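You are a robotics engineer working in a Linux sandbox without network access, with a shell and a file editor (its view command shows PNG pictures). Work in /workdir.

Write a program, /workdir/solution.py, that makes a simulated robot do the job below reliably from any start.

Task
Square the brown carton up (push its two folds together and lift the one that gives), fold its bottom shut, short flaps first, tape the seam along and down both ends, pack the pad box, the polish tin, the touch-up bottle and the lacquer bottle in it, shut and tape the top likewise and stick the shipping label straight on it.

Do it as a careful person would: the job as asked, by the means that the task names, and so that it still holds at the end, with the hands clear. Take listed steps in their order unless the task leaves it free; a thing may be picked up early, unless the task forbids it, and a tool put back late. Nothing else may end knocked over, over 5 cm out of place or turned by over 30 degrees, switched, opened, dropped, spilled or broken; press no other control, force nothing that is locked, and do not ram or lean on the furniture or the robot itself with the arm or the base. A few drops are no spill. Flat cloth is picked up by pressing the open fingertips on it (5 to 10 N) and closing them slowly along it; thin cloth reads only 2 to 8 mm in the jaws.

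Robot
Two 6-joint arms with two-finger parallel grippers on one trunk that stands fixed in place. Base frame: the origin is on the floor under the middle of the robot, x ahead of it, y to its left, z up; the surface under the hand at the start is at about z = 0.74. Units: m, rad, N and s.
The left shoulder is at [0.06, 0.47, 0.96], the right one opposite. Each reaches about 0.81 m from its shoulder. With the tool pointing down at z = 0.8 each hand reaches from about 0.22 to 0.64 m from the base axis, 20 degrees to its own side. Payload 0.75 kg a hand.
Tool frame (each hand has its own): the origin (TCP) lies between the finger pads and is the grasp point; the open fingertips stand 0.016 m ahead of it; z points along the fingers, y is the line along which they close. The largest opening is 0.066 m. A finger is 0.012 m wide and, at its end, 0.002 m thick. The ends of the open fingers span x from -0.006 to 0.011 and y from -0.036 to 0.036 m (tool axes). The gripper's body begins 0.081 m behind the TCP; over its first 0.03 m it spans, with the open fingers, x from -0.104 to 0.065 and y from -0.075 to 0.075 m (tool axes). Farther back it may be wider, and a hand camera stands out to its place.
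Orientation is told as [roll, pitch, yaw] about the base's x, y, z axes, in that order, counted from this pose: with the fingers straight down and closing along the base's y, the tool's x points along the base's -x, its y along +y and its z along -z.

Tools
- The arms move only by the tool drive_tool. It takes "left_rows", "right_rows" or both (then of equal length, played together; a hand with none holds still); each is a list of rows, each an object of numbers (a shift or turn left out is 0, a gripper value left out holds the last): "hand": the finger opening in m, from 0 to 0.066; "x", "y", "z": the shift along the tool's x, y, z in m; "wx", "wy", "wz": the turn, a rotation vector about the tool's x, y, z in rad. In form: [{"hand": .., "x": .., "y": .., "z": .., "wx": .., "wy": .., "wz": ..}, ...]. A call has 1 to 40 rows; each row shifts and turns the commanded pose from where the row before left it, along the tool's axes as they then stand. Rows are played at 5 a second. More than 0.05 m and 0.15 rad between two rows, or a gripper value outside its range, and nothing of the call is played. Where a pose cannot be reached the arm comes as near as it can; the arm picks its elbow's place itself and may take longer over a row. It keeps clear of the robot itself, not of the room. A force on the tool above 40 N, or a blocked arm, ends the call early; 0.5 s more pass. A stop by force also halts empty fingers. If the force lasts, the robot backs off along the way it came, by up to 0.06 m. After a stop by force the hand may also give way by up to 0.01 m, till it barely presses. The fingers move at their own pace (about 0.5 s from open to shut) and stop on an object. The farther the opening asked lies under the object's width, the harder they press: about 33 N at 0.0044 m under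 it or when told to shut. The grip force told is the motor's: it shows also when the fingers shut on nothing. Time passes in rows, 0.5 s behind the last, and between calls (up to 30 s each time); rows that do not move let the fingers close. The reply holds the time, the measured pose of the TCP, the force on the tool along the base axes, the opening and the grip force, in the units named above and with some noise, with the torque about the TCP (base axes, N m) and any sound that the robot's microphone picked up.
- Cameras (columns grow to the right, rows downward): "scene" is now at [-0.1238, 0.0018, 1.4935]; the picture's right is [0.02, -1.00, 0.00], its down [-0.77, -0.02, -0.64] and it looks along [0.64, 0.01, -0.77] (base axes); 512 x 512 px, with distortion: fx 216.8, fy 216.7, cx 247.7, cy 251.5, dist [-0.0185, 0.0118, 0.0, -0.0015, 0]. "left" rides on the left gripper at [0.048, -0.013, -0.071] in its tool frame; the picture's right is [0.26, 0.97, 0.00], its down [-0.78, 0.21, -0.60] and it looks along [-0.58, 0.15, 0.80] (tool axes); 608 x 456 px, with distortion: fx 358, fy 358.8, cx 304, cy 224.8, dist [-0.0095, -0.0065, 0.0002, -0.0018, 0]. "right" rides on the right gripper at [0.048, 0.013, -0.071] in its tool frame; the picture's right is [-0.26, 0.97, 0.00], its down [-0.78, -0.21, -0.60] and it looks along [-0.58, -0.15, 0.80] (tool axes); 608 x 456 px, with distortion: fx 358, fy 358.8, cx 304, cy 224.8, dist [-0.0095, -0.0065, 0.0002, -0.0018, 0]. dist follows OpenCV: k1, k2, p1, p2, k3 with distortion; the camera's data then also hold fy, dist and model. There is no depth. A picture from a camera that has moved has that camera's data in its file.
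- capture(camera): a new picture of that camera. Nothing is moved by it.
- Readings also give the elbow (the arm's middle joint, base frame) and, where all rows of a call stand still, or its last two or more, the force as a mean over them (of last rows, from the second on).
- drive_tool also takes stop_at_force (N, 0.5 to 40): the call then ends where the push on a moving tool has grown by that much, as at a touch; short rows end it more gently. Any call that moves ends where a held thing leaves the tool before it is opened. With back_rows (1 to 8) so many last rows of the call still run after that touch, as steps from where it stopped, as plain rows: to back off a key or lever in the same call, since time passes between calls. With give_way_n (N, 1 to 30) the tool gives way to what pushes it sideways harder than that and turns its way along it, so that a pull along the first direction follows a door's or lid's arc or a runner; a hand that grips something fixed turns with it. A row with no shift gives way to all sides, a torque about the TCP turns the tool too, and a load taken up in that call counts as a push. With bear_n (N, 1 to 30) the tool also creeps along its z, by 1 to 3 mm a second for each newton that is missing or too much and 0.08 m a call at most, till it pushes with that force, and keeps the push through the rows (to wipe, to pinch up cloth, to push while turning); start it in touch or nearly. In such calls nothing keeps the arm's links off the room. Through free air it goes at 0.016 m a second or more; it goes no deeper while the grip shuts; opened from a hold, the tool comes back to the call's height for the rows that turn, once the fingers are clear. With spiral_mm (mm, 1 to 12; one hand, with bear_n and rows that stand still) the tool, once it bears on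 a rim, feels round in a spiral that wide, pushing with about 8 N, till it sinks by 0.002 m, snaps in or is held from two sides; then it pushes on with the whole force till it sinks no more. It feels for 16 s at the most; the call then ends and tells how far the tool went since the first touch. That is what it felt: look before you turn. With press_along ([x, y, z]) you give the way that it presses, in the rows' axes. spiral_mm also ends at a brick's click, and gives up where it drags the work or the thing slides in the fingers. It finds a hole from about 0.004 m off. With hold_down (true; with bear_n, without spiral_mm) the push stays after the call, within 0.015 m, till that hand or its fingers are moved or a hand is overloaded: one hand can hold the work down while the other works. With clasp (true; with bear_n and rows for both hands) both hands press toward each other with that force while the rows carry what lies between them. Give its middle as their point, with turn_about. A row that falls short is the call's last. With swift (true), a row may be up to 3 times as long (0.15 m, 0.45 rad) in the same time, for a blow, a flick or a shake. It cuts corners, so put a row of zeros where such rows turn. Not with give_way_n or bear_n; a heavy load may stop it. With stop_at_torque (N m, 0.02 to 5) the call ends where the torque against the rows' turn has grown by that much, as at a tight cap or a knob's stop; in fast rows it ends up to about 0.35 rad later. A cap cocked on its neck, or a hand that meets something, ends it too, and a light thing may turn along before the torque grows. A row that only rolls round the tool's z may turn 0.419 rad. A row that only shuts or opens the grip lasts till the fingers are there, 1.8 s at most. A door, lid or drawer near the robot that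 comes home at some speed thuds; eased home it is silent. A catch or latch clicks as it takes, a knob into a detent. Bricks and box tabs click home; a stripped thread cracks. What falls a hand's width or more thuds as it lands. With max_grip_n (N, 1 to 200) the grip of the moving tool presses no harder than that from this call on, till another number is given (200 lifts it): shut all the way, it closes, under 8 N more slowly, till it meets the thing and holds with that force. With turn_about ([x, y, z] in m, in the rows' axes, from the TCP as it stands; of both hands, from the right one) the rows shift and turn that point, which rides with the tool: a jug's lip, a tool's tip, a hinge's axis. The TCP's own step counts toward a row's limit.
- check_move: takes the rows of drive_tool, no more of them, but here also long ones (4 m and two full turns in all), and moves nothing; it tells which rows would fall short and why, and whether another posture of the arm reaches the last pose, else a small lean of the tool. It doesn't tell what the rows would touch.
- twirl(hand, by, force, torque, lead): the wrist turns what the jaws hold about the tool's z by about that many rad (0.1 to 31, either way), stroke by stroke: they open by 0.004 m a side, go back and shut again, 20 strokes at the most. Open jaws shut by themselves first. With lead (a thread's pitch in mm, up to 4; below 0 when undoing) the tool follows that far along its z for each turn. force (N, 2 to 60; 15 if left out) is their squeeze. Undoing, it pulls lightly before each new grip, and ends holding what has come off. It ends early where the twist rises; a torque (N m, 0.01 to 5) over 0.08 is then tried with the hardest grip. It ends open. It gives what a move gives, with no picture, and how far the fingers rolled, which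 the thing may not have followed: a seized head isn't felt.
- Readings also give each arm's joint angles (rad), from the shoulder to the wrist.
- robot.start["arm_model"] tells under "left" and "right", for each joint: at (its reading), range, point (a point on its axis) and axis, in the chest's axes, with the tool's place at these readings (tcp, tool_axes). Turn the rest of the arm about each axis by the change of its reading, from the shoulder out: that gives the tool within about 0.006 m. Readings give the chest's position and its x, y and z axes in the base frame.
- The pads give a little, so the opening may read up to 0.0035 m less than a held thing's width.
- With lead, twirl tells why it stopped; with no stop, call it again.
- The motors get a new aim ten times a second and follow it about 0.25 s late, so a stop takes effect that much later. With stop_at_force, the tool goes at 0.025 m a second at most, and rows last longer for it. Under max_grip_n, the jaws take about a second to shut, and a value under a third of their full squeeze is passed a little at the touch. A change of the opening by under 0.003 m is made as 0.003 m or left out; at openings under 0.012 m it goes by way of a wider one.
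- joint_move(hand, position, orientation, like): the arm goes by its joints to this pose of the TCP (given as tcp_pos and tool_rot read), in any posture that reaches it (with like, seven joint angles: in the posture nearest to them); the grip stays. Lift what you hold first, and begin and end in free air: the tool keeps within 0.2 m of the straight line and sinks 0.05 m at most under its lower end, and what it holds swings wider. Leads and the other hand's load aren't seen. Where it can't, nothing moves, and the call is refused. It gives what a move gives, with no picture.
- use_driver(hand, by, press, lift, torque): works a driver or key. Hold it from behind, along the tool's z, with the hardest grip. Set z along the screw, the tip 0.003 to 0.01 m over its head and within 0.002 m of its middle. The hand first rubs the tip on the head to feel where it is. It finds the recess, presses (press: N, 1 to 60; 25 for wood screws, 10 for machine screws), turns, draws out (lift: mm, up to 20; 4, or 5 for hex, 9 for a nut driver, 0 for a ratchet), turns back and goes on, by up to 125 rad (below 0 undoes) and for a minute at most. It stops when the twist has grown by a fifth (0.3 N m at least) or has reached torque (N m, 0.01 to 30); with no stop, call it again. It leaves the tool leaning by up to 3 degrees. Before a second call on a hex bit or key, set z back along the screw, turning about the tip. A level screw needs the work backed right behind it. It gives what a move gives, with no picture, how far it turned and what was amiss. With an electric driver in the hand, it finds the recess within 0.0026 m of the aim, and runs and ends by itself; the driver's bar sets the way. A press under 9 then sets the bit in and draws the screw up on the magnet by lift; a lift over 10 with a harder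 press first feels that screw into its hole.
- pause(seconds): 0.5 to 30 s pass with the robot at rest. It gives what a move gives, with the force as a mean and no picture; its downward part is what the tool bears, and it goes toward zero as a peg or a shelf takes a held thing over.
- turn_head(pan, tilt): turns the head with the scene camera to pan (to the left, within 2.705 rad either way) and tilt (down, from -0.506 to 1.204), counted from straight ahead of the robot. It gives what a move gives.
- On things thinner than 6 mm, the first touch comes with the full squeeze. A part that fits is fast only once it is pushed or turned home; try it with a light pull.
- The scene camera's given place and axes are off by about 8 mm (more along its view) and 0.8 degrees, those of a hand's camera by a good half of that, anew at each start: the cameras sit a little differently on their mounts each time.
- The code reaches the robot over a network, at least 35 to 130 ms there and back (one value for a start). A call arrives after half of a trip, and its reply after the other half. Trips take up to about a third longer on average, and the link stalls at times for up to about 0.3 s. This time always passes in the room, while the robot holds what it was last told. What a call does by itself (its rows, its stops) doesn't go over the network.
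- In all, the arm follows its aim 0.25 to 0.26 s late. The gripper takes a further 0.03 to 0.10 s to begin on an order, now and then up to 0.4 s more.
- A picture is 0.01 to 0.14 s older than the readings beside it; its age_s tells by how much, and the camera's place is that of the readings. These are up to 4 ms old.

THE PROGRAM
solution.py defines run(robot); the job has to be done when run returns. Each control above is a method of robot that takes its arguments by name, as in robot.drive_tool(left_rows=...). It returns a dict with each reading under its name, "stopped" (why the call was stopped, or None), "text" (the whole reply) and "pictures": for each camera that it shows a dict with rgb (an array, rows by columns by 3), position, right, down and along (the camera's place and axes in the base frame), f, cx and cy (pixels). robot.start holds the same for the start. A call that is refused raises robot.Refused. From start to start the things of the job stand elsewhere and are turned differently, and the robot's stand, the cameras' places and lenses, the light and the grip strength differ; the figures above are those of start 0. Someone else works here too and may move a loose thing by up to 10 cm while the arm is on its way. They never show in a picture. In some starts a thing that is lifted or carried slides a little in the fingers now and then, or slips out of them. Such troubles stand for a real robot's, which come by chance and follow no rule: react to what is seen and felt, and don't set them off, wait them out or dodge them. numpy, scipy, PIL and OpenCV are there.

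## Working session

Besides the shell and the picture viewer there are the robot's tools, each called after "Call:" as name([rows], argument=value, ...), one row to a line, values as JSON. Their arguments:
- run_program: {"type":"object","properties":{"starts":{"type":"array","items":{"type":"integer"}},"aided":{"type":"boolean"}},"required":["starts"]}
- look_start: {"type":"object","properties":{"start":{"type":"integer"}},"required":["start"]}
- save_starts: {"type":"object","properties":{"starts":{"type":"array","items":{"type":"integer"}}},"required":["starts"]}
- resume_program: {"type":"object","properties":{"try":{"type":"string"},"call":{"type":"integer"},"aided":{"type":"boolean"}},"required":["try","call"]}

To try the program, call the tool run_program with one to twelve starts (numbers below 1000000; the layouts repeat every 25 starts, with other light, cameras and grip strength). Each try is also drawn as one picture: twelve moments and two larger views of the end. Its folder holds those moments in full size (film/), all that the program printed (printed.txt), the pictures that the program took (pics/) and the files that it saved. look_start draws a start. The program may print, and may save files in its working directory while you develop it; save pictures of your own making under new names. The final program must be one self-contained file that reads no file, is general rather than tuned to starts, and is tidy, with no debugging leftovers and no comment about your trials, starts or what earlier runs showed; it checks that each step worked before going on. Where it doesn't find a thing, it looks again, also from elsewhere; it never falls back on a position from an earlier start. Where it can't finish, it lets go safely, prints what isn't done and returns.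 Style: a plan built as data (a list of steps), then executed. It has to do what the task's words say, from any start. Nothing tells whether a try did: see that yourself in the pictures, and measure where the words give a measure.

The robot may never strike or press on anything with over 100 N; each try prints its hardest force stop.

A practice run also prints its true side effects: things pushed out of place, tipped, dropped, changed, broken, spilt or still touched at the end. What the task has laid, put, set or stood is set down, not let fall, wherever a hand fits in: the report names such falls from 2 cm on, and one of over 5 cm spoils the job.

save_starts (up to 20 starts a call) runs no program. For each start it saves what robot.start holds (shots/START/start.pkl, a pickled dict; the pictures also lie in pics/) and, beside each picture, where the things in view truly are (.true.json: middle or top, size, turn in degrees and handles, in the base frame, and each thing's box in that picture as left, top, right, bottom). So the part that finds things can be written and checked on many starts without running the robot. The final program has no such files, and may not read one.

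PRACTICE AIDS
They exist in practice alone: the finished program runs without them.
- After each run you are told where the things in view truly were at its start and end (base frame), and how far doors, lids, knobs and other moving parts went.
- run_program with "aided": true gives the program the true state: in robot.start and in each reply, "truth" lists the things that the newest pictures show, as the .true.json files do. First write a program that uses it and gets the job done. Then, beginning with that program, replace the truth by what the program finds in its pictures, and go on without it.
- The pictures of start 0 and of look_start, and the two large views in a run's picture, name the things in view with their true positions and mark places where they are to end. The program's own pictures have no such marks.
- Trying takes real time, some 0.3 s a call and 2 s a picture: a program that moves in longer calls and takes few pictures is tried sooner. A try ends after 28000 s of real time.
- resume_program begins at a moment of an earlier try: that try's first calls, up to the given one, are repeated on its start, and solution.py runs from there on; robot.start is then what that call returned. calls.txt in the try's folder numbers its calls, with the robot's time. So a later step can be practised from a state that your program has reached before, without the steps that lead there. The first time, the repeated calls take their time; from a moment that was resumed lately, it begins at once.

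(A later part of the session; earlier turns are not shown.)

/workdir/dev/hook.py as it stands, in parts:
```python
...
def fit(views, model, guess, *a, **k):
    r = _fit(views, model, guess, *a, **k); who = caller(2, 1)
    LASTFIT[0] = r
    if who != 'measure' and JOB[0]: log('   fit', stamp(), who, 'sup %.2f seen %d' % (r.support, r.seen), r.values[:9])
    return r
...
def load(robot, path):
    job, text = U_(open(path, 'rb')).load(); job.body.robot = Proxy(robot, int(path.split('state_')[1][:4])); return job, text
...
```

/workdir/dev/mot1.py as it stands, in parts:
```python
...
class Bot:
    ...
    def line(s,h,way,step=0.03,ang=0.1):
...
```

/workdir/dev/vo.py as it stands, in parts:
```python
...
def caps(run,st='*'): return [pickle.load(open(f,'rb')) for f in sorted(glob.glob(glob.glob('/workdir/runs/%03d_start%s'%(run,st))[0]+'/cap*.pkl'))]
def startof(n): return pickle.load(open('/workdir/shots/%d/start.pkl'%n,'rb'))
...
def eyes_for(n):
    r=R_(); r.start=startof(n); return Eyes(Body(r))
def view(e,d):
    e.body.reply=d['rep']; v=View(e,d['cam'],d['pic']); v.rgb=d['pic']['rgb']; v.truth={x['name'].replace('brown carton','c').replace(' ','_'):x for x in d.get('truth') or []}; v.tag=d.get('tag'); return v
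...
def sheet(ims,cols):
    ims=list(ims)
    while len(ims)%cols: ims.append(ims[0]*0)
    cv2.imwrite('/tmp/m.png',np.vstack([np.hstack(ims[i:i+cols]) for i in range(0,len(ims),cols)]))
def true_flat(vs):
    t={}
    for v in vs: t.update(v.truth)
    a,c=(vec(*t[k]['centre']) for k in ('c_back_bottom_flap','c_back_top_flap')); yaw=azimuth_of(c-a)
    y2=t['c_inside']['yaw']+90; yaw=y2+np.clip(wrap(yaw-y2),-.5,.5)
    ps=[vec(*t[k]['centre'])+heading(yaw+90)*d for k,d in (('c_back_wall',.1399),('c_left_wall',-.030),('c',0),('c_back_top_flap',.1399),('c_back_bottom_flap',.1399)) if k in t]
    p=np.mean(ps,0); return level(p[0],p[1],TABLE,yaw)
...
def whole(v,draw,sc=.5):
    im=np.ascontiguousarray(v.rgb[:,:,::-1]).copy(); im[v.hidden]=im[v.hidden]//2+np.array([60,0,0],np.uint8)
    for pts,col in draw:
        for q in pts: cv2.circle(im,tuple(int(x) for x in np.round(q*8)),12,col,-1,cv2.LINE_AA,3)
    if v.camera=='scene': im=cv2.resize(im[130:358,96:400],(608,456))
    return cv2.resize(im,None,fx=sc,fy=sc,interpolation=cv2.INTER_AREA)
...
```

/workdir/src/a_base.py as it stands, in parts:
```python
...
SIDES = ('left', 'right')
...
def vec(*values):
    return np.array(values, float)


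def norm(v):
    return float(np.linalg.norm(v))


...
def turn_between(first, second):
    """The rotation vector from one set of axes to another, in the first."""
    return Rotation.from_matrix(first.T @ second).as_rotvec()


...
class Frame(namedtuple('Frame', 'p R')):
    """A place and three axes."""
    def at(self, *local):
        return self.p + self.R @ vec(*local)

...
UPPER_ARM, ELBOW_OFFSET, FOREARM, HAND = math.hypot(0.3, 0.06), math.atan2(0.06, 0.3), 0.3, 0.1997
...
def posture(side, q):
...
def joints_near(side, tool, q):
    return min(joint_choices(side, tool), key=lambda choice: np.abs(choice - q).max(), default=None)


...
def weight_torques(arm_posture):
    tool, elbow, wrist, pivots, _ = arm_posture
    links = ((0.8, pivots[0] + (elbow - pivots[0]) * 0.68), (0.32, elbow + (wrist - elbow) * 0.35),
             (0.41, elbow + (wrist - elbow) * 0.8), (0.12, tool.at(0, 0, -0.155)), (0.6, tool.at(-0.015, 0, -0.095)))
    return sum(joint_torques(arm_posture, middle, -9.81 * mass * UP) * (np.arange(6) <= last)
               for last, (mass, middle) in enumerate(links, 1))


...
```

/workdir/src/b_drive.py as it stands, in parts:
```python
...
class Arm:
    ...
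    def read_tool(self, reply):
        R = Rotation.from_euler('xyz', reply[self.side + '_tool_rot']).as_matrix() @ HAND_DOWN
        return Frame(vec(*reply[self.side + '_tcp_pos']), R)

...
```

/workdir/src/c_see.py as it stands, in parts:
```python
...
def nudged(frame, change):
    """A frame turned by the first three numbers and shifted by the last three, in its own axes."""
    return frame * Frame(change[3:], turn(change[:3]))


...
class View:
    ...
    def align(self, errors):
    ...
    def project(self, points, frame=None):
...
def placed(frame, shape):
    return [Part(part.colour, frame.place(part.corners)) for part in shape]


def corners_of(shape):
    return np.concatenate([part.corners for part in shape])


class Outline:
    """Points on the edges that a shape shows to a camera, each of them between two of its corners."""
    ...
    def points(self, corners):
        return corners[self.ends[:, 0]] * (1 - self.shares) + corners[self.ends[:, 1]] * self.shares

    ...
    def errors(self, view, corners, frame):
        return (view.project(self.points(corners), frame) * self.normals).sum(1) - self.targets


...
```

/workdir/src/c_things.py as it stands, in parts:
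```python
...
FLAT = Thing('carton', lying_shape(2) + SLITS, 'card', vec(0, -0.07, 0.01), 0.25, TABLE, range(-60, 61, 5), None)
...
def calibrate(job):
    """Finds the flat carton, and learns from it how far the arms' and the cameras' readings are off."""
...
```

View /tmp/m.png

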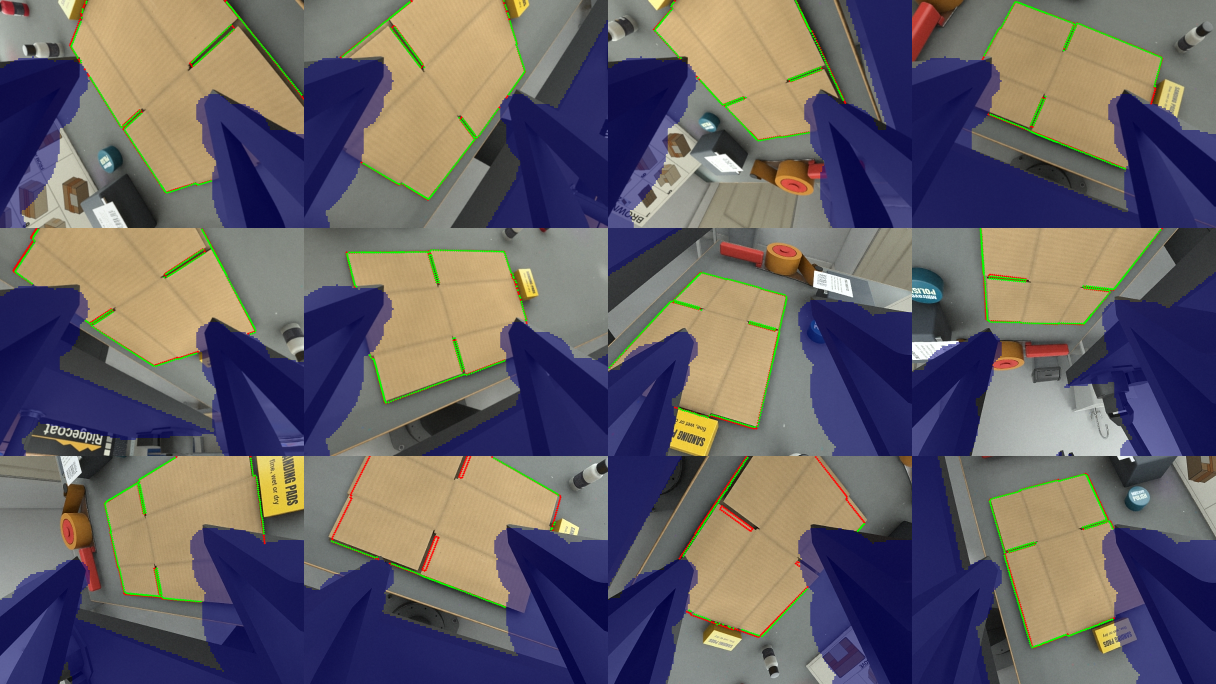

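```bash
cd /workdir && export OMP_NUM_THREADS=1 OPENBLAS_NUM_THREADS=1 && cat > dev/perview.py <<'E'
exec(open('/workdir/dev/vo.py').read())
def perview(run,st):
    e=eyes_for(st); C=caps(run,st); vs=[view(e,d) for d in C if 'circle' in d['tag']]
    T=true_flat(vs); sh=placed(T,FLAT.shape); out=[]
    e.calibrate(vs,FLAT.shape,T); e.calibrate(vs,FLAT.shape,T)
    for v in vs:
        base=v.frame; best=None
        for radii in ((.03,.015,.007,.004,.002,.002),(.06,.045,.03,.015,.007,.004,.002,.002)):
            r=fit([v],lambda x:(sh,[nudged(base,x)]),np.zeros(6),[.1]*3+[.03]*3,radii)
            if best is None or r.support>best.support: best=r
        out.append(dict(side=v.camera,q=v.joints[v.camera],cam=nudged(base,best.values),mount=v.mount,sup=best.support,seen=best.seen,doubt=best.doubt))
    return out
if __name__=='__main__':
    for a in sys.argv[1:]:
        run,st=map(int,a.split(':')); pickle.dump([{k:(tuple(x) if isinstance(x,Frame) else x) for k,x in d.items()} for d in perview(run,st)],open('/workdir/dev/pv_%d_%d.pkl'%(run,st),'wb'))
E
(python dev/perview.py 75:10 75:0 75:3 & python dev/perview.py 75:18 75:22 71:7; wait)
cat > /tmp/pv.py <<'E'
exec(open('/workdir/dev/vo.py').read())
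np.set_printoptions(precision=1)
D=pickle.load(open('/workdir/dev/pv_75_10.pkl','rb'))
for d in D:
    if d['side']!='right': continue
    tool=Frame(*d['cam'])*Frame(*d['mount']).inverse; q=joints_near(d['side'],tool,d['q']); w=weight_torques(posture(d['side'],d['q']))
    print(np.degrees(d['q']).round(0),np.degrees(q-d['q']),np.round(w[3:]*100),'%.2f %d'%(d['sup'],d['seen']))
E
python /tmp/pv.py
```

```text
[24. 36. 87. 73. 76. 37.] [-3.2 -1.4  1.8 10.6 -2.2 -2.6] [-49. -29.   3.] 0.91 251
[ 57.  16. 115.  88.  17.  15.] [-2.8 -1.2  1.  12.7 -2.4 -4. ] [-8. -6.  6.] 0.95 298
[ 41.  55.  28.  19.  99. -79.] [ -3.2  -9.5  18.4  10.7 -10.9  -5.2] [-30.  -0.   1.] 0.98 227
[  49.   23.   82.    6.   50. -120.] [-3.9 -2.1  4.1 12.2 -3.9 -3.8] [-13.  23.  -4.] 0.98 219
[ 58.   5. 116. -32.  17. -97.] [-3.9 -1.8  3.2 11.1 -4.5 -2.4] [ 3. 36. -4.] 0.95 232
[  88.   35.   82.  -65.   57. -124.] [-3.6 -3.2  4.3  9.3 -3.7 -0.1] [ 45. -14.   5.] 0.95 219
[  88.   52.   39.  -52.   85. -131.] [-3.7 -6.2  9.9 10.5 -5.5  0.9] [49. -1.  4.] 0.96 216
[ 88.  14. 122. -89.  52. -29.] [-3.3 -1.9  3.1  8.7 -3.   0.6] [ 33. -34.  -3.] 0.96 239
[ 76.  52.  29. -13.  87. 109.] [-2.9 -5.3  9.5  9.8 -7.2 -0.3] [23. 11.  2.] 0.92 189
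[ 76.  26.  70. -13.  59. 126.] [-3.2 -1.9  3.6 10.  -3.5 -1.5] [20. 23.  4.] 0.92 199
[ 61.   4. 106.  11.  24. 136.] [-4.2 -1.4  1.8 13.9 -2.7 -5.7] [-0. 43.  3.] 0.97 260
[ 33.  63.  29.  53.  84. 125.] [-3.2 -3.5  5.4 10.6 -4.8 -4.7] [-49.  -1.  -4.] 0.97 239
[ 62.  10. 102.   9.  52.  18.] [-2.3 -2.1  2.8 10.8 -4.1 -1.9] [-4. 27.  2.] 0.97 271
[27. 33. 96. 75. 67. 53.] [-3.2 -1.   1.4 10.5 -2.3 -2.4] [-43. -31.   0.] 0.91 200
[ 51.  13. 113.  65.  15. 114.] [-4.1 -1.   2.  16.4 -1.4 -8.4] [-12.  10.  -1.] 0.96 291
[ 32.  55.  47.  50.  79. 125.] [-3.3 -1.3  3.4 10.8 -3.4 -3.4] [-45.  -9.  -4.] 0.96 231
[ 86.  61.  20. -25.  99.  94.] [-2.7 -8.3 14.2 10.6 -9.7  2.5] [35.  2.  1.] 0.93 227
[ 85.  29.  78. -29.  57. 115.] [-2.8 -1.5  7.1  9.5 -3.1 -0.6] [34. 10.  3.] 0.88 212
[ 47.  60.  29.  15. 100. -57.] [ -2.8  -9.3  17.8  10.5 -11.   -4. ] [-24.  -5.   2.] 0.98 179
[ 45.  29.  74.  10.  74. -77.] [-3.2 -3.4  6.7 11.3 -5.1 -2.8] [-19.   6.  -0.] 0.97 192
[  52.   16.  108.    6.   21. -126.] [-3.7 -1.2  2.9 14.6 -3.7 -6.3] [-8. 33. -4.] 0.91 228
[  95.   59.   33.  -64.   98. -111.] [-3.  -7.9 13.9 10.9 -5.5  4.2] [55. -7.  4.] 0.94 198
[  95.   41.   79.  -75.   68. -115.] [-3.2 -3.   3.8  9.6 -2.6 -0.1] [ 51. -27.   6.] 0.93 209
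[  79.   12.  112.  -78.   28. -124.] [-4.1 -2.   2.2  8.8 -3.5 -0.5] [ 28. -10.   5.] 0.96 254
```

```bash
cd /workdir && export OMP_NUM_THREADS=1 OPENBLAS_NUM_THREADS=1 && cat > /tmp/pv2.py <<'E'
exec(open('/workdir/dev/vo.py').read())
np.set_printoptions(precision=1)
def resid(D,side,x,terms):
    o=[];k=12;P={}
    for t,n in terms: P[t]=x[k:k+n];k+=n
    for d in D:
        q=d['q']+x[6:12]; w=weight_torques(posture(side,q))
        if 'gain' in P: q=q+P['gain']*d['q']
        if 'flex' in P: q=q+np.r_[0,P['flex']]*w
        if 'play' in P: q=q+np.r_[0,P['play']]*np.tanh(w/.05)
        tool=posture(side,q).tool
        if 'base' in P: tool=Frame(tool.p+P['base'],tool.R)
        cam=nudged(tool*Frame(*d['mount']),x[:6]); true=Frame(*d['cam'])
        m=true.inverse*cam; e=np.r_[turn_between(np.eye(3),m.R),m.p]
        # weight: image shift (mm at 0.3 m) counts fully, the weak modes less
        o+=[(e[3]+.3*e[1])*1e3,(e[4]-.3*e[0])*1e3,e[2]*100,e[5]*500,e[0]*50,e[1]*50]
    return np.r_[o,x[:3]/.02,x[3:6]/.01,x[6:12]/.3,x[12:]/.05]
for f in sorted(glob.glob('/workdir/dev/pv_*.pkl')):
    for side in SIDES:
        D=[d for d in pickle.load(open(f,'rb')) if d['side']==side and d['sup']>.8]; line=[]
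        for terms in ([],[('base',3)],[('gain',6)],[('flex',5)],[('play',5)]):
            n=12+sum(k for _,k in terms); r=least_squares(lambda x:resid(D,side,x,terms),np.zeros(n),x_scale=.01)
            rms=np.sqrt((r.fun[:-n]**2).mean())
            line.append('%.2f %s'%(rms,np.degrees(r.x[6:12]) if not terms else r.x[12:]*1e3))
            if not terms: line.append('m%s'%(r.x[:6]*1e3).round().astype(int))
        print(f[16:-4],side[0],len(D),' | '.join(line))
E
python /tmp/pv2.py
```

```text
71_7 l 12 0.71 [ 1.6  0.5 -0.3 -2.5 -1.6  5.4] | m[ 9 -1 -2  2  3 -3] | 0.40 [-8.8 -2.2 -1.6] | 0.49 [ 6.2  1.6 -1.5 -4.7 -0.3 -0.6] | 0.51 [ 1.  -0.3 21.2  9.2 12.9] | 0.61 [ 0.  -0.1  4.1 -0.6  4.2]
71_7 r 12 0.32 [-0.4 -0.   0.2  0.6  0.  -0.9] | m[-3  0  1 -6 -1  4] | 0.28 [ 2.3 -0.7 -2.1] | 0.29 [ 2.  -1.3 -0.7 -0.9 -1.  -0.5] | 0.29 [-0.4  3.1  2.7 -1.2  1.3] | 0.29 [-1.1 -0.9  1.3  0.7  0. ]
75_0 l 12 0.70 [-0.3  0.  -0.4 -1.1  2.2 -2.5] | m[ 1  2  2 -1 -4  4] | 0.35 [ 6.2 -1.1 -1.7] | 0.44 [-1.9 -3.7  3.3  3.  -1.6 -1. ] | 0.55 [-1.4 -5.7 -9.7  6.5  0.5] | 0.61 [-25.7 -26.1  -1.9   2.4  -1. ]
75_0 r 12 0.44 [-0.9  0.3  0.1  2.4 -0.5 -2.3] | m[ 2 -2 -3  5  2  2] | 0.32 [ 0.2 -2.9  1.6] | 0.35 [ 0.3  1.4 -1.1 -0.8  1.5 -0.3] | 0.37 [ 0.9 -0.7  2.4 -3.4 -6. ] | 0.41 [-8.2 -8.2  0.8 -1.5 -1.6]
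75_10 l 24 0.44 [-0.6  0.1 -0.1  1.4  0.3 -2.9] | m[-6  7  5  2 -1  9] | 0.42 [ 1.3  0.8 -1.1] | 0.38 [-6.6 -6.  -2.2 -2.  -0.5  0.7] | 0.42 [-0.2 -1.4  3.2  2.3 -2.8] | 0.43 [ 0.  -0.   0.6  0.   0.7]
75_10 r 24 3.96 [-3.3 -0.6  1.  10.7 -1.4 -1.7] | m[ 7 -2 -2  4  1 -3] | 3.65 [ 10.1 -20.5  -6.9] | 3.56 [ 17.8 -14.4 -32.4 -17.  -13.5   3.4] | 3.62 [  5.6  13.5  48.8  26.2 116.4] | 3.76 [-7.9 -6.1 17.4  9.  -5.3]
75_18 l 12 0.81 [-0.   0.2  0.3  1.8 -2.2 -1.3] | m[ 10   6   6  -5   6 -10] | 0.35 [-6.1  3.7 -0. ] | 0.52 [ 3.8  1.  -5.2 -3.1  1.7  0.3] | 0.68 [ 1.9  3.1 10.3  3.6 25. ] | 0.76 [-19.7 -19.5   2.3  -1.2   4.7]
75_18 r 12 0.85 [ 1.   0.7 -0.1 -0.6 -2.7  4.9] | m[ 2  5  4 -1  4  1] | 0.32 [-10.   -0.6   0.9] | 0.55 [ 0.9 -0.1 -4.9 -3.   1.4 -0.2] | 0.66 [ 1.7  3.8 10.3 -3.9 28.8] | 0.73 [ 7.3  7.1  1.7 -4.2  3.9]
75_22 l 12 0.39 [ 0.2 -0.3  0.3 -0.2 -0.4  1.1] | m[-2  5  3  1 -1 -1] | 0.32 [ 2.2 -0.8 -1.2] | 0.32 [-4.2 -4.9 -1.7  0.3 -2.1 -0.5] | 0.36 [-0.5 -0.6 -1.1  2.   8.8] | 0.37 [-5.6 -5.3 -0.4  0.5  1.9]
75_22 r 12 0.58 [ 0.9  0.4 -0.  -1.7 -1.5 -0.1] | m[ 0  2  2 -2  2  8] | 0.30 [-5.1 -0.9  0.6] | 0.33 [ 1.2 -0.3 -1.8 -2.2  3.   1.5] | 0.46 [ 1.   0.5 10.1  0.8 13.3] | 0.53 [ 1.4  1.4  3.2 -0.5  1.9]
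75_3 l 12 0.44 [-0.5  0.   0.4  1.6 -1.  -0.8] | m[ 3  4  3  3  2 -8] | 0.26 [-1.5  2.4  1.5] | 0.29 [-3.9 -0.7 -3.1 -0.8  0.8  1.3] | 0.36 [ 1.1  0.2  3.4  1.4 -8.4] | 0.41 [-6.1 -5.8  1.9 -0.5 -2.3]
75_3 r 12 0.25 [ 0.1  0.  -0.3  0.1  0.2  1.7] | m[-1  6  4  0  1 -2] | 0.21 [ 2.8 -1.5 -1.8] | 0.21 [ 3.6  1.9  0.4 -2.5 -1.4  0.1] | 0.22 [-0.2  2.3  5.1 -1.6  7.5] | 0.22 [ 1.6  1.5  0.9 -0.4  1.5]
```

```bash
cd /workdir && export OMP_NUM_THREADS=1 OPENBLAS_NUM_THREADS=1 && cat > /tmp/pv3.py <<'E'
exec(open('/tmp/pv2.py').read().split('for f in sorted')[0])
D=[d for d in pickle.load(open('/workdir/dev/pv_75_10.pkl','rb')) if d['side']=='right']
r=least_squares(lambda x:resid(D,'right',x,[]),np.zeros(12),x_scale=.01,loss='cauchy')
print(np.degrees(r.x[6:]),r.x[:6]*1e3)
for d,e in zip(D,r.fun[:-12].reshape(-1,6)): print(np.degrees(d['q']).round(0),e)
for n in (0,3,7,10,18,22): s=startof(n); print(s['chest position'],s['arm_model']['right']['joints'][0] if 'joints' in s['arm_model']['right'] else list(s['arm_model']['right'])[:3])
E
python /tmp/pv3.py
```

```text
[-2.9 -0.6  0.7 10.  -1.9 -1.1] [-1.5 -1.1 -2.1  7.6 -0.1 -2.4]
[24. 36. 87. 73. 76. 37.] [ 4.3  0.1  0.3  0.3 -0.2 -1. ]
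[ 57.  16. 115.  88.  17.  15.] [ 0.2  0.4 -0.6  0.3 -0.1 -1. ]
[ 41.  55.  28.  19.  99. -79.] [-2.7  3.   0.2 -0.1  1.1  0.9]
[  49.   23.   82.    6.   50. -120.] [0.1 0.5 0.5 0.5 0.5 0.4]
[ 58.   5. 116. -32.  17. -97.] [ 2.8 -0.9  0.5  0.6  0.2  0.7]
[  88.   35.   82.  -65.   57. -124.] [-1.1 -2.3  0.2 -0.5 -0.3  0.5]
[  88.   52.   39.  -52.   85. -131.] [-6.6 -3.   0.2 -0.6  0.4  0.5]
[ 88.  14. 122. -89.  52. -29.] [ 0.5 -0.4 -0.2  0.3  0.4  0.3]
[ 76.  52.  29. -13.  87. 109.] [ 9.9 -1.9 -1.9 -1.2 -0.5 -0.5]
[ 76.  26.  70. -13.  59. 126.] [10.3 -5.7  0.1 -4.1  0.  -0.2]
[ 61.   4. 106.  11.  24. 136.] [-0.7  1.1 -0.1  0.1 -1.  -0.3]
[ 33.  63.  29.  53.  84. 125.] [-0.6  8.2  0.7  2.7 -1.7 -1.9]
[ 62.  10. 102.   9.  52.  18.] [ 0.3  1.6 -0.5  1.4  0.7 -1.3]
[27. 33. 96. 75. 67. 53.] [ 2.5 -0.9  0.1 -0.2 -0.2 -1. ]
[ 51.  13. 113.  65.  15. 114.] [-1.1  0.3  0.1  0.1 -0.6 -0.1]
[ 32.  55.  47.  50.  79. 125.] [ 0.2 -0.1 -0.1 -2.6 -0.8 -0.3]
[ 86.  61.  20. -25.  99.  94.] [ 9.9  0.  -4.8  2.2 -1.1 -0.4]
[ 85.  29.  78. -29.  57. 115.] [ 46.   -2.8   5.5 -11.8   1.7   1.5]
[ 47.  60.  29.  15. 100. -57.] [-2.2  5.2 -0.4 -0.1  1.2  0.6]
[ 45.  29.  74.  10.  74. -77.] [-4.8  6.8 -0.2 -0.2  0.7 -0.1]
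[  52.   16.  108.    6.   21. -126.] [ 1.4  0.5  0.7 -0.1  0.2  0.3]
[  95.   59.   33.  -64.   98. -111.] [-9.6 -2.4 -0.9 -1.2  0.4  0.3]
[  95.   41.   79.  -75.   68. -115.] [-2.4 -1.7 -0.5 -0.  -0.1  0.3]
[  79.   12.  112.  -78.   28. -124.] [ 1.3  0.9  0.1  0.1 -0.7  0.4]
[-0.0001, -0.0001, 0.9601] ['at', 'range', 'point']
[0.0001, -0.0001, 0.96] ['at', 'range', 'point']
[-0.0, 0.0001, 0.9602] ['at', 'range', 'point']
[0.0, 0.0001, 0.96] ['at', 'range', 'point']
[0.0, 0.0001, 0.9601] ['at', 'range', 'point']
[0.0001, -0.0001, 0.96] ['at', 'range', 'point']
```

```bash
cd /workdir && export OMP_NUM_THREADS=1 OPENBLAS_NUM_THREADS=1 && cat > /tmp/pv3.py <<'E'
exec(open('/tmp/pv2.py').read().split('for f in sorted')[0])
D=[d for d in pickle.load(open('/workdir/dev/pv_75_10.pkl','rb')) if d['side']=='right']; del D[17]
for terms in ([],[('base',3)],[('gain',6)],[('flex',5)],[('play',5)],[('base',3),('gain',6)]):
    n=12+sum(k for _,k in terms); r=least_squares(lambda x:resid(D,'right',x,terms),np.zeros(n),x_scale=.01,loss='soft_l1')
    print(terms,'%.2f'%np.sqrt((r.fun[:-n]**2).mean()),np.degrees(r.x[6:12]),r.x[:6]*1e3,r.x[12:]*1e3)
    if terms==[('base',3)]:
        for d,e in zip(D,r.fun[:-n].reshape(-1,6)): print(np.degrees(d['q']).round(0),e)
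E
python /tmp/pv3.py
```

```text
[] 2.26 [-2.9 -0.6  0.7 10.1 -1.7 -1.1] [ 0.2  0.4 -1.3  7.2  0.4 -3. ] []
[('base', 3)] 1.74 [-2.6 -0.5 -0.   9.9 -2.1 -0.8] [-3.5  4.6  2.1  5.6 -4.9  5.3] [ -2.6 -12.6   2.2]
[24. 36. 87. 73. 76. 37.] [ 1.2 -0.5  0.1 -0.4 -0.3 -0.6]
[ 57.  16. 115.  88.  17.  15.] [ 0.8  1.3  0.   0.1  0.1 -0.4]
[ 41.  55.  28.  19.  99. -79.] [ 2.7 -0.8 -0.3 -0.3  0.9  0.9]
[  49.   23.   82.    6.   50. -120.] [ 1.7  0.8 -0.1  0.1  0.4  0.3]
[ 58.   5. 116. -32.  17. -97.] [ 0.6 -0.8  0.1 -0.2 -0.   0.4]
[  88.   35.   82.  -65.   57. -124.] [-0.5 -0.4  0.6  0.5  0.1  0.1]
[  88.   52.   39.  -52.   85. -131.] [-3.  -0.8  0.5  1.2  0.7  0.1]
[ 88.  14. 122. -89.  52. -29.] [ 0.1 -0.5  0.2 -0.2 -0.  -0.2]
[ 76.  52.  29. -13.  87. 109.] [ 3.3 -0.7 -0.8  0.1 -0.2  0.3]
[ 76.  26.  70. -13.  59. 126.] [ 6.3 -4.3  1.  -3.4  0.5  0.4]
[ 61.   4. 106.  11.  24. 136.] [-1.1  0.8  0.2 -0.6 -0.4  0. ]
[ 33.  63.  29.  53.  84. 125.] [-5.6 11.9  0.7  4.3 -1.7 -1.4]
[ 62.  10. 102.   9.  52.  18.] [-1.6  1.   0.1  0.4  0.1 -0.5]
[27. 33. 96. 75. 67. 53.] [-0.   0.1  0.  -0.4 -0.3 -0.5]
[ 51.  13. 113.  65.  15. 114.] [-0.6 -0.3  0.1 -0.4 -0.3  0. ]
[ 32.  55.  47.  50.  79. 125.] [-2.5  3.9 -0.2 -1.  -0.8  0.2]
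[ 86.  61.  20. -25.  99.  94.] [ 1.6 -0.3 -3.3  3.5 -1.   0.4]
[ 47.  60.  29.  15. 100. -57.] [ 1.3 -1.2 -0.9 -0.4  0.8  0.6]
[ 45.  29.  74.  10.  74. -77.] [-2.6  3.5 -0.7 -0.8  0.3 -0.1]
[  52.   16.  108.    6.   21. -126.] [ 0.7  0.1  0.2 -0.7  0.1  0.1]
[  95.   59.   33.  -64.   98. -111.] [-3.9 -2.1 -0.5  0.4  0.5 -0.3]
[  95.   41.   79.  -75.   68. -115.] [-1.   0.3  0.1  1.2  0.2 -0.2]
[  79.   12.  112.  -78.   28. -124.] [-0.1  1.   0.4  0.  -0.1  0.2]
[('gain', 6)] 1.70 [-4.  -2.5  3.   9.8 -2.2 -1. ] [ 0.1  1.8 -0.1  6.5 -3.7  5.4] [17.9  3.1 -8.6 -8.2  4.7  1.1]
[('flex', 5)] 2.06 [-2.9 -2.3  0.4 10.1 -2.  -1.2] [ 1.   1.5 -0.3  6.7 -1.5  0.1] [ 2.3  6.1 15.4 -7.3  4.2]
[('play', 5)] 2.18 [-2.9  6.4  7.6 10.  -1.9 -1. ] [ 0.3  1.2 -1.   7.2 -0.2 -2.1] [-125.8 -117.1    4.2   -3.8   -4. ]
[('base', 3), ('gain', 6)] 1.62 [-3.4 -2.4  2.1  9.9 -2.1 -0.7] [-3.8  4.9  2.3  5.6 -5.6  6.8] [-0.2 -7.2 -3.1 13.2  2.1 -5.8 -4.6  3.   0.9]
```

```bash
cd /workdir && export OMP_NUM_THREADS=1 OPENBLAS_NUM_THREADS=1 && cat > /tmp/age.py <<'E'
exec(open('/workdir/dev/vo.py').read())
for st in (10,0,3,18,22):
    e=eyes_for(st); C=[d for d in caps(75,st) if 'circle' in d['tag']][:24]
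    for side in SIDES:
        o=[];a=[]
        for d in C:
            if d['cam']!=side: continue
            t=e.body.arms[side].read_tool(d['rep'])*e.mounts[side]; o.append(norm(t.p-d['pic']['position'])*1e3); a.append(d['pic'].get('age_s'))
        print(st,side,np.round(o,1),np.round(a,2))
E
python /tmp/age.py
```

```text
10 left [0.3 0.7 1.  0.8 0.4 0.2 0.9 1.  1.  1.2 0.9 0.4] [0.09 0.06 0.08 0.07 0.06 0.07 0.08 0.08 0.08 0.06 0.08 0.09]
10 right [0.6 0.7 0.9 0.5 0.6 1.2 1.  1.1 0.5 2.1 0.6 1.2] [0.09 0.09 0.07 0.09 0.06 0.08 0.06 0.08 0.07 0.07 0.09 0.08]
0 left [0.6 0.5 0.7 0.5 0.6 0.6 0.9 1.1 0.8 0.9 0.6 0.9] [0.04 0.03 0.03 0.04 0.02 0.03 0.04 0.02 0.04 0.02 0.02 0.05]
0 right [0.6 1.5 1.1 0.8 1.  1.  1.5 0.6 0.6 1.2 0.6 0.7] [0.04 0.02 0.03 0.03 0.05 0.04 0.05 0.03 0.02 0.02 0.02 0.03]
3 left [1.  0.9 0.5 0.6 0.9 0.8 1.  1.1 1.4 1.3 1.  1.2] [0.05 0.04 0.04 0.03 0.02 0.05 0.04 0.02 0.03 0.03 0.04 0.05]
3 right [0.3 0.5 1.5 0.8 0.7 1.8 1.5 1.6 1.4 1.3 1.6 2.1] [0.04 0.02 0.02 0.04 0.03 0.02 0.03 0.02 0.04 0.05 0.03 0.04]
18 left [0.7 1.2 1.  1.2 1.4 1.1 0.6 0.4 1.  2.  0.9 1.4] [0.04 0.03 0.04 0.03 0.02 0.04 0.04 0.04 0.04 0.03 0.02 0.04]
18 right [0.5 0.9 1.5 0.7 1.6 1.9 1.1 1.3 2.1 1.3 1.2 2.1] [0.03 0.02 0.05 0.03 0.02 0.05 0.05 0.03 0.04 0.02 0.03 0.04]
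22 left [0.3 0.7 1.6 1.1 1.2 1.7 0.8 1.4 1.1 1.  1.2 0.9] [0.02 0.04 0.03 0.02 0.02 0.02 0.03 0.04 0.05 0.04 0.04 0.03]
22 right [1.1 1.1 1.8 0.8 1.1 1.7 1.1 1.6 1.8 2.1 1.2 2.2] [0.04 0.04 0.03 0.04 0.05 0.04 0.02 0.02 0.03 0.04 0.02 0.03]
```

```bash
cd /workdir && export OMP_NUM_THREADS=1 OPENBLAS_NUM_THREADS=1 && cat > /tmp/pv4.py <<'E'
exec(open('/tmp/pv2.py').read().split('for f in sorted')[0])
D=[d for d in pickle.load(open('/workdir/dev/pv_75_10.pkl','rb')) if d['side']=='right']
r=least_squares(lambda x:resid(D,'right',x,[]),np.zeros(12),x_scale=.01,loss='cauchy')
e=eyes_for(10); C=[d for d in caps(75,10) if 'circle' in d['tag']]; vs=[view(e,d) for d in C]; T=true_flat(vs); vs=[v for v in vs if v.camera=='right']
print([ (d['truth'] and [ (x['centre'],x['yaw']) for x in d['truth'] if x['name']=='brown carton back wall']) for d in C[::6]])
e.errors['right']=r.x; ims=[]; sh=placed(T,FLAT.shape); c=corners_of(sh)
for i in (8,9,11,17,6,21):
    v=vs[i]; v.align(e.errors); dr=[]
    for fr,col in ((v.frame,(0,0,255)),(Frame(*D[i]['cam']),(0,255,0))):
        o=Outline(v,sh,fr,6); dr.append((v.project(o.points(c),fr),col))
    ims.append(whole(v,dr,.75))
sheet(ims,3)
E
python /tmp/pv4.py
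```

```text
Traceback (most recent call last):
  File "/tmp/pv4.py", line 5, in <module>
    print([ (d['truth'] and [ (x['centre'],x['yaw']) for x in d['truth'] if x['name']=='brown carton back wall']) for d in C[::6]])
                                           ~^^^^^^^
KeyError: 'yaw'
```

View /tmp/m.png

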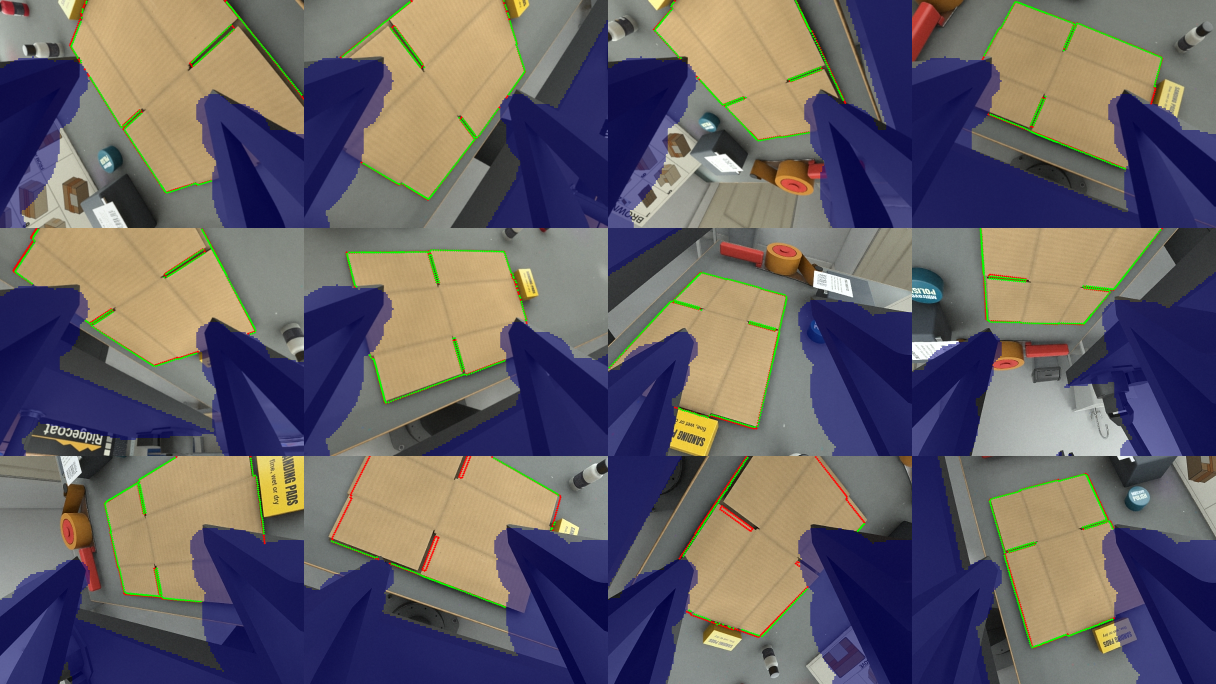

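```bash
cd /workdir && export OMP_NUM_THREADS=1 OPENBLAS_NUM_THREADS=1 && sed -i "s/(x\['centre'\],x\['yaw'\])/x['centre']/" /tmp/pv4.py && python /tmp/pv4.py
```

```text
[[[0.363, 0.005, 0.751]], [[0.363, 0.005, 0.751]], [[0.363, 0.005, 0.751]], [[0.363, 0.005, 0.751]], [[0.363, 0.005, 0.751]], [[0.363, 0.005, 0.751]], [[0.363, 0.005, 0.751]], [[0.363, 0.005, 0.751]]]
```

View /tmp/m.png

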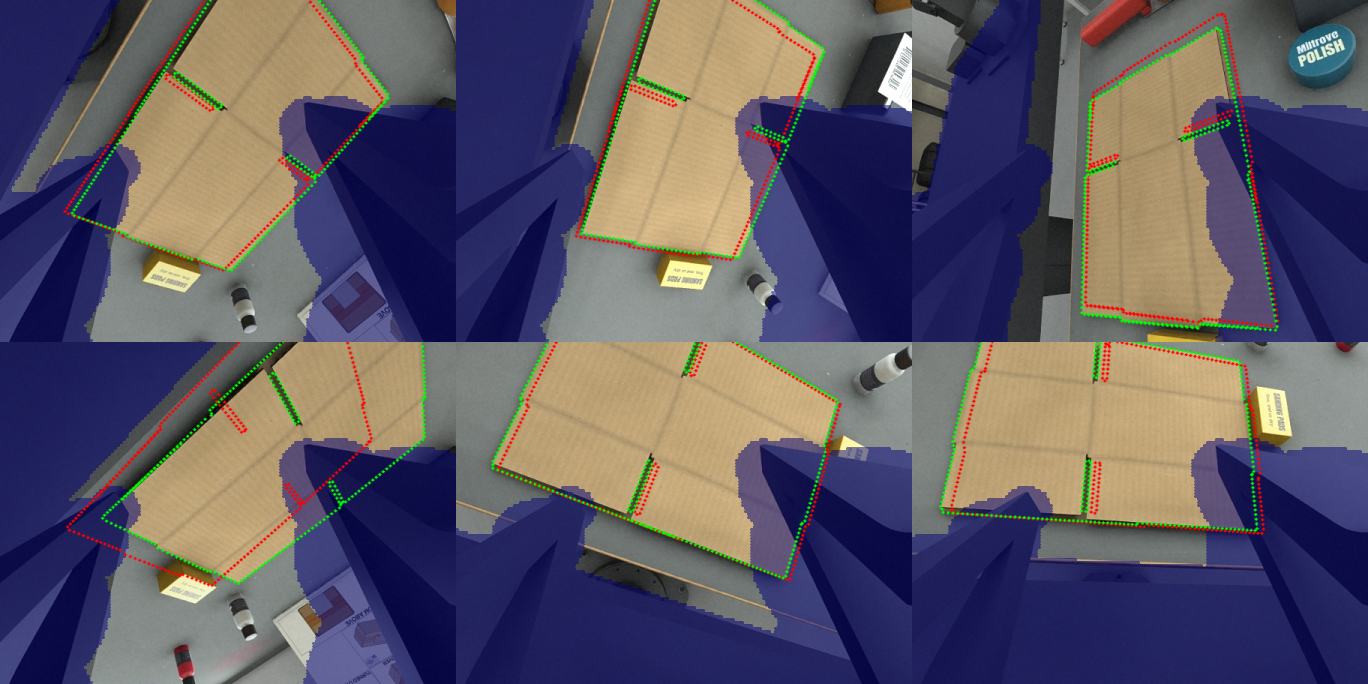

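```bash
cd /workdir && export OMP_NUM_THREADS=1 OPENBLAS_NUM_THREADS=1 && cat > /tmp/pv5.py <<'E'
exec(open('/tmp/pv2.py').read().split('for f in sorted')[0])
D=[d for d in pickle.load(open('/workdir/dev/pv_75_10.pkl','rb')) if d['side']=='right']
C=[d for d in caps(75,10) if 'circle' in d['tag'] and d['cam']=='right']
for d,c in zip(D,C):
    rough=np.delete(vec(*c['rep']['right_joint angles']),2)
    read=posture('right',d['q']).tool; true=Frame(*d['cam'])*Frame(*d['mount']).inverse
    wr=(true.at(0,0,-HAND)-read.at(0,0,-HAND))*1e3
    print(np.degrees(d['q']).round(0),'%.2f'%np.degrees(np.abs(rough-d['q']).max()),'tcp',(true.p-read.p)*1e3,'wrist',wr,'rot',np.degrees(read.R@turn_between(read.R,true.R)),c['rep']['right_ft_force'])
E
python /tmp/pv5.py; sed -n 1,12p runs/075_start10/log.txt | cut -c1-200
```

```text
[24. 36. 87. 73. 76. 37.] 0.25 tcp [35.5 -9.1 28.4] wrist [  4.3 -26.5   3.3] rot [  7.7   0.6 -10. ] [-10.3, -5.8, 2.0]
[ 57.  16. 115.  88.  17.  15.] 0.30 tcp [ 32.2 -13.5  11. ] wrist [ 12.  -14.2   3.6] rot [  3.8   3.5 -10.5] [6.2, 8.7, -4.9]
[ 41.  55.  28.  19.  99. -79.] 0.86 tcp [-8.2 -3.  13.8] wrist [  2.9 -38.7  -1.7] rot [10.5  4.4 -2.6] [-4.7, -2.9, 1.0]
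[  49.   23.   82.    6.   50. -120.] 0.08 tcp [ 4.2 -6.8  5.2] wrist [ 14.6 -29.9  -3.8] rot [ 8.5  5.6 -4.6] [10.5, 12.6, -0.1]
[ 58.   5. 116. -32.  17. -97.] 0.35 tcp [  8.3 -17.5  -2. ] wrist [ 11.5 -23.4  -4.1] rot [ 6.7  6.  -6.3] [5.6, 9.7, -1.7]
[  88.   35.   82.  -65.   57. -124.] 0.32 tcp [ 12.4 -26.4 -16.8] wrist [ 28.8 -16.9   6.5] rot [ 1.3  9.6 -4.8] [0.6, -12.4, 1.2]
[  88.   52.   39.  -52.   85. -131.] 0.65 tcp [ 10.2 -18.7 -17.4] wrist [ 35.4 -19.7   9.7] rot [ 1.3 10.7 -0.8] [-0.1, -22.5, -2.7]
[ 88.  14. 122. -89.  52. -29.] 0.17 tcp [ 12.5 -36.4 -22.8] wrist [ 18.1 -15.    0.1] rot [ 0.2  8.4 -7.9] [-1.2, 10.6, -4.8]
[ 76.  52.  29. -13.  87. 109.] 0.15 tcp [-3.5 -0.9  0.3] wrist [ 24.6 -18.    2.5] rot [ 5.2  8.5 -0.4] [0.5, 5.4, 4.1]
[ 76.  26.  70. -13.  59. 126.] 0.40 tcp [ 0.4 -5.8 -4.2] wrist [ 23.6 -16.1  -2.8] rot [ 4.   8.6 -2.6] [4.0, 15.7, 1.5]
[ 61.   4. 106.  11.  24. 136.] 0.45 tcp [ 19.6 -10.6  10.8] wrist [ 18.4 -20.3  -0.1] rot [ 6.9  5.8 -5.9] [6.3, 10.5, 0.2]
[ 33.  63.  29.  53.  84. 125.] 0.20 tcp [24.3 -5.5 38.3] wrist [ 12.2 -31.6   7.8] rot [10.7  1.3 -5.4] [-19.1, -12.5, 0.3]
[ 62.  10. 102.   9.  52.  18.] 0.09 tcp [-5.1  6.3 10.1] wrist [  7.4 -17.9   0.2] rot [ 7.5  6.1 -5.5] [-5.1, -8.7, -0.1]
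[27. 33. 96. 75. 67. 53.] 0.21 tcp [38.8 -8.7 23.5] wrist [  6.3 -24.6   2.4] rot [  6.6   0.7 -10.6] [-9.5, -4.9, 3.6]
[ 51.  13. 113.  65.  15. 114.] 0.80 tcp [ 30.  -21.8   6.9] wrist [ 14.5 -23.2  -1.8] rot [ 5.1  3.7 -9.7] [8.2, 9.1, -4.0]
[ 32.  55.  47.  50.  79. 125.] 0.21 tcp [23.  -4.4 23.3] wrist [ 11.8 -31.1  -4.5] rot [ 9.6  2.6 -6.4] [-17.1, -11.1, 1.2]
[ 86.  61.  20. -25.  99.  94.] 0.47 tcp [-6.   0.3 -1.2] wrist [ 25.9 -15.4   9.8] rot [ 5.   9.8 -0.6] [-0.5, -4.1, -4.3]
[ 85.  29.  78. -29.  57. 115.] 0.35 tcp [ -4.8 -30.  -36.2] wrist [ 21.2 -18.5 -22.3] rot [-1.9  9.4 -4.1] [1.0, 15.7, -0.3]
[ 47.  60.  29.  15. 100. -57.] 0.55 tcp [-10.8   0.1  12.2] wrist [  4.8 -35.8   0.9] rot [ 9.9  5.3 -3.4] [-17.8, -18.0, -0.8]
[ 45.  29.  74.  10.  74. -77.] 0.09 tcp [-9.3  0.6  4.6] wrist [  4.9 -32.1  -5. ] rot [ 9.2  5.3 -4.5] [11.0, 11.9, -0.2]
[  52.   16.  108.    6.   21. -126.] 0.13 tcp [ 12.5 -13.3   2.8] wrist [ 11.8 -24.   -4. ] rot [ 6.8  4.4 -7.6] [7.3, 10.5, -2.1]
[  95.   59.   33.  -64.   98. -111.] 0.86 tcp [ 11.3 -21.9 -24. ] wrist [ 31.  -17.8   7.8] rot [-0.1 10.7 -1.3] [2.5, -23.0, -0.4]
[  95.   41.   79.  -75.   68. -115.] 0.08 tcp [ 17.5 -29.  -19.5] wrist [ 28.3 -10.7   9.1] rot [-0.5  9.5 -5.9] [-1.7, 16.0, -4.9]
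[  79.   12.  112.  -78.   28. -124.] 0.31 tcp [ 16.9 -22.   -7.8] wrist [ 22.9 -15.9   3.5] rot [ 2.6  8.4 -5.9] [0.9, 11.8, -2.7]
## find the carton and calibrate on it #0 c0 t=0
   hunt #5 c1 carton (367 149) y0 | true None
   fit #56 c25 calibrate sup 0.62 seen 5916 [-0.012 -0.01  -1.126 -0.007  0.009  0.014  0.     0.004  0.013]
   fit #56 c25 calibrate sup 0.55 seen 5840 [-0.006 -0.005 -0.379 -0.003  0.005  0.006 -0.001  0.003  0.015]
   FAIL #56 c25 the pictures of the flat carton do not agree @ calibrate
   LET GO #56 c25 t=95
   hunt #61 c26 carton (363 145) y0 (542 699) y5 | true None
   fit #112 c50 calibrate sup 0.85 seen 5699 [ 0.009  0.009  0.76   0.006 -0.003 -0.006 -0.005  0.     0.02 ]
   fit #112 c50 calibrate sup 0.70 seen 5791 [ 0.008  0.007  0.765 -0.001 -0.004 -0.012 -0.003 -0.006  0.024]
## find the other things #112 c50 t=201
   hunt #117 c53 tape gun (558 353) y5 | true (550 338 769) y2
   hunt #117 c53 label (580 249) y0 (721 244) y0 (757 107) y35 | true (576 240 814) y0
```

```bash
cd /workdir && export OMP_NUM_THREADS=1 OPENBLAS_NUM_THREADS=1 && cat > /tmp/pv6.py <<'E'
exec(open('/tmp/pv2.py').read().split('for f in sorted')[0])
e=eyes_for(10)
D=[d for d in pickle.load(open('/workdir/dev/pv_75_10.pkl','rb')) if d['side']=='right']
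C=[d for d in caps(75,10) if 'circle' in d['tag'] and d['cam']=='right']
L={x['n']:x for x in pickle.load(open('/workdir/runs/075_start10/lags.pkl','rb')) if x['side']=='right'}
for i,(d,c) in enumerate(zip(D,C)):
    t=e.body.arms['right'].read_tool(c['rep'])*e.mounts['right']; x=L.get(c['n']-1)
    print(i,c['n'],np.degrees(d['q']).round(0),'%.1f'%(norm(t.p-c['pic']['position'])*1e3),c['pic']['age_s'],x and np.degrees(x['aim']-x['read']),x and x['slack'], c['rep']['time'])
print({k:v for k,v in C[17]['pic'].items() if k!='rgb'})
E
python /tmp/pv6.py
```

```text
0 33 [24. 36. 87. 73. 76. 37.] 0.6 0.087 [ 0.3 -0.6 -0.3  1.  -0.4 -0.1] [ 1.  1. -1.  1. -1.  1.] 57.3
1 35 [ 57.  16. 115.  88.  17.  15.] 0.7 0.091 [ 0.3 -1.6  0.3  1.3 -0.9 -1.1] [ 1. -1.  1.  1. -1. -1.] 59.3
2 37 [ 41.  55.  28.  19.  99. -79.] 0.9 0.067 [-0.1 -0.4 -0.4  0.1  0.5 -0.4] [-1.  1. -1. -1.  1. -1.] 65.4
3 39 [  49.   23.   82.    6.   50. -120.] 0.5 0.094 [ 0.2 -2.1  0.4 -0.1 -0.6 -0.1] [ 1. -1.  1. -1. -1. -1.] 67.8
4 41 [ 58.   5. 116. -32.  17. -97.] 0.6 0.065 [ 0.1 -1.5  0.7 -2.3 -1.2  2.2] [ 1. -1.  1. -1. -1.  1.] 69.5
5 43 [  88.   35.   82.  -65.   57. -124.] 1.2 0.078 [ 0.  -0.8 -0.3 -0.3  0.1 -0.3] [ 1.  1. -1. -1.  1. -1.] 72.7
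6 45 [  88.   52.   39.  -52.   85. -131.] 1.0 0.062 [ 0.3 -0.3 -1.2  0.1  0.5 -0.2] [ 1.  1. -1.  1.  1. -1.] 74.3
7 47 [ 88.  14. 122. -89.  52. -29.] 1.1 0.075 [ 0.  -1.6  0.1 -0.1 -0.3 -0.2] [-1. -1.  1. -1. -1.  1.] 77.4
8 49 [ 76.  52.  29. -13.  87. 109.] 0.5 0.072 [-0.3 -0.2 -1.2  0.2  0.3 -0.2] [-1.  1. -1.  1.  1.  1.] 85.0
9 51 [ 76.  26.  70. -13.  59. 126.] 2.1 0.067 [-0.2 -2.1 -0.2  0.  -0.7 -0. ] [-1.  -1.   1.   0.6 -1.   1. ] 86.6
10 53 [ 61.   4. 106.  11.  24. 136.] 0.6 0.091 [-0.5 -1.6  0.1  1.8 -0.4 -1.5] [-1. -1.  1.  1. -1.  1.] 88.9
11 55 [ 33.  63.  29.  53.  84. 125.] 1.2 0.081 [ 0.1 -0.1 -1.3  0.7  0.6 -0.2] [-1.  1. -1.  1.  1. -1.] 91.3
12 89 [ 62.  10. 102.   9.  52.  18.] 0.4 0.069 [ 0.3 -0.3 -1.3  0.   0.1  0.7] [ 1.  1. -1.  1. -1.  1.] 160.2
13 91 [27. 33. 96. 75. 67. 53.] 0.8 0.071 [-0.1 -0.3 -0.9  0.5  0.4  0.5] [-1.  1. -1.  1.  1.  1.] 164.4
14 93 [ 51.  13. 113.  65.  15. 114.] 0.6 0.064 [ 0.2 -1.7 -0.1 -1.4 -0.4  1.8] [ 1. -1.  1. -1. -1.  1.] 166.9
15 95 [ 32.  55.  47.  50.  79. 125.] 0.3 0.078 [ 0.1 -0.  -1.9 -0.   0.9  0.3] [-1.  1. -1. -1.  1.  1.] 169.1
16 97 [ 86.  61.  20. -25.  99.  94.] 1.7 0.069 [-0.1 -3.1  2.1 -0.4 -1.4  0.9] [ 1.  1. -1. -1.  1. -1.] 173.6
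17 99 [ 85.  29.  78. -29.  57. 115.] 1.9 0.064 [-0.2 -1.9 -0.2 -0.3 -0.4  0.4] [-1. -1.  1. -1. -1.  1.] 175.6
18 101 [ 47.  60.  29.  15. 100. -57.] 0.8 0.087 [ 0.   0.1 -2.2  0.2  1.  -0. ] [-1.  1. -1.  1.  1. -1.] 180.8
19 103 [ 45.  29.  74.  10.  74. -77.] 1.1 0.072 [-0.2 -1.9 -0.5 -0.2 -0.3 -0.2] [-1. -1.  1. -1. -1. -1.] 182.6
20 105 [  52.   16.  108.    6.   21. -126.] 0.2 0.065 [ 0.5 -1.7  0.2 -1.  -0.5  1.1] [ 1. -1.  1. -1. -1. -1.] 185.3
21 107 [  95.   59.   33.  -64.   98. -111.] 1.0 0.067 [-0.1 -0.4 -0.9 -0.9  0.5  0.3] [ 1.  1. -1. -1.  1.  1.] 188.9
22 109 [  95.   41.   79.  -75.   68. -115.] 1.6 0.085 [ 0.1 -2.1 -0.  -0.3 -0.2 -0.4] [ 1. -1.  1. -1. -1. -1.] 190.7
23 111 [  79.   12.  112.  -78.   28. -124.] 1.2 0.07 [ 0.1 -2.   0.3 -0.  -0.3 -0.7] [-1. -1.  1. -1. -1. -1.] 192.3
{'position': array([0.1, 0.1, 1. ]), 'right': array([0.4, 0.8, 0.5]), 'down': array([ 0.4, -0.6,  0.7]), 'along': array([ 0.8, -0.1, -0.6]), 'f': 358.0, 'cx': 304.0, 'cy': 224.8, 'fy': 358.8, 'dist': array([-0., -0.,  0., -0.,  0.]), 'model': 'radial', 'age_s': 0.064}
```

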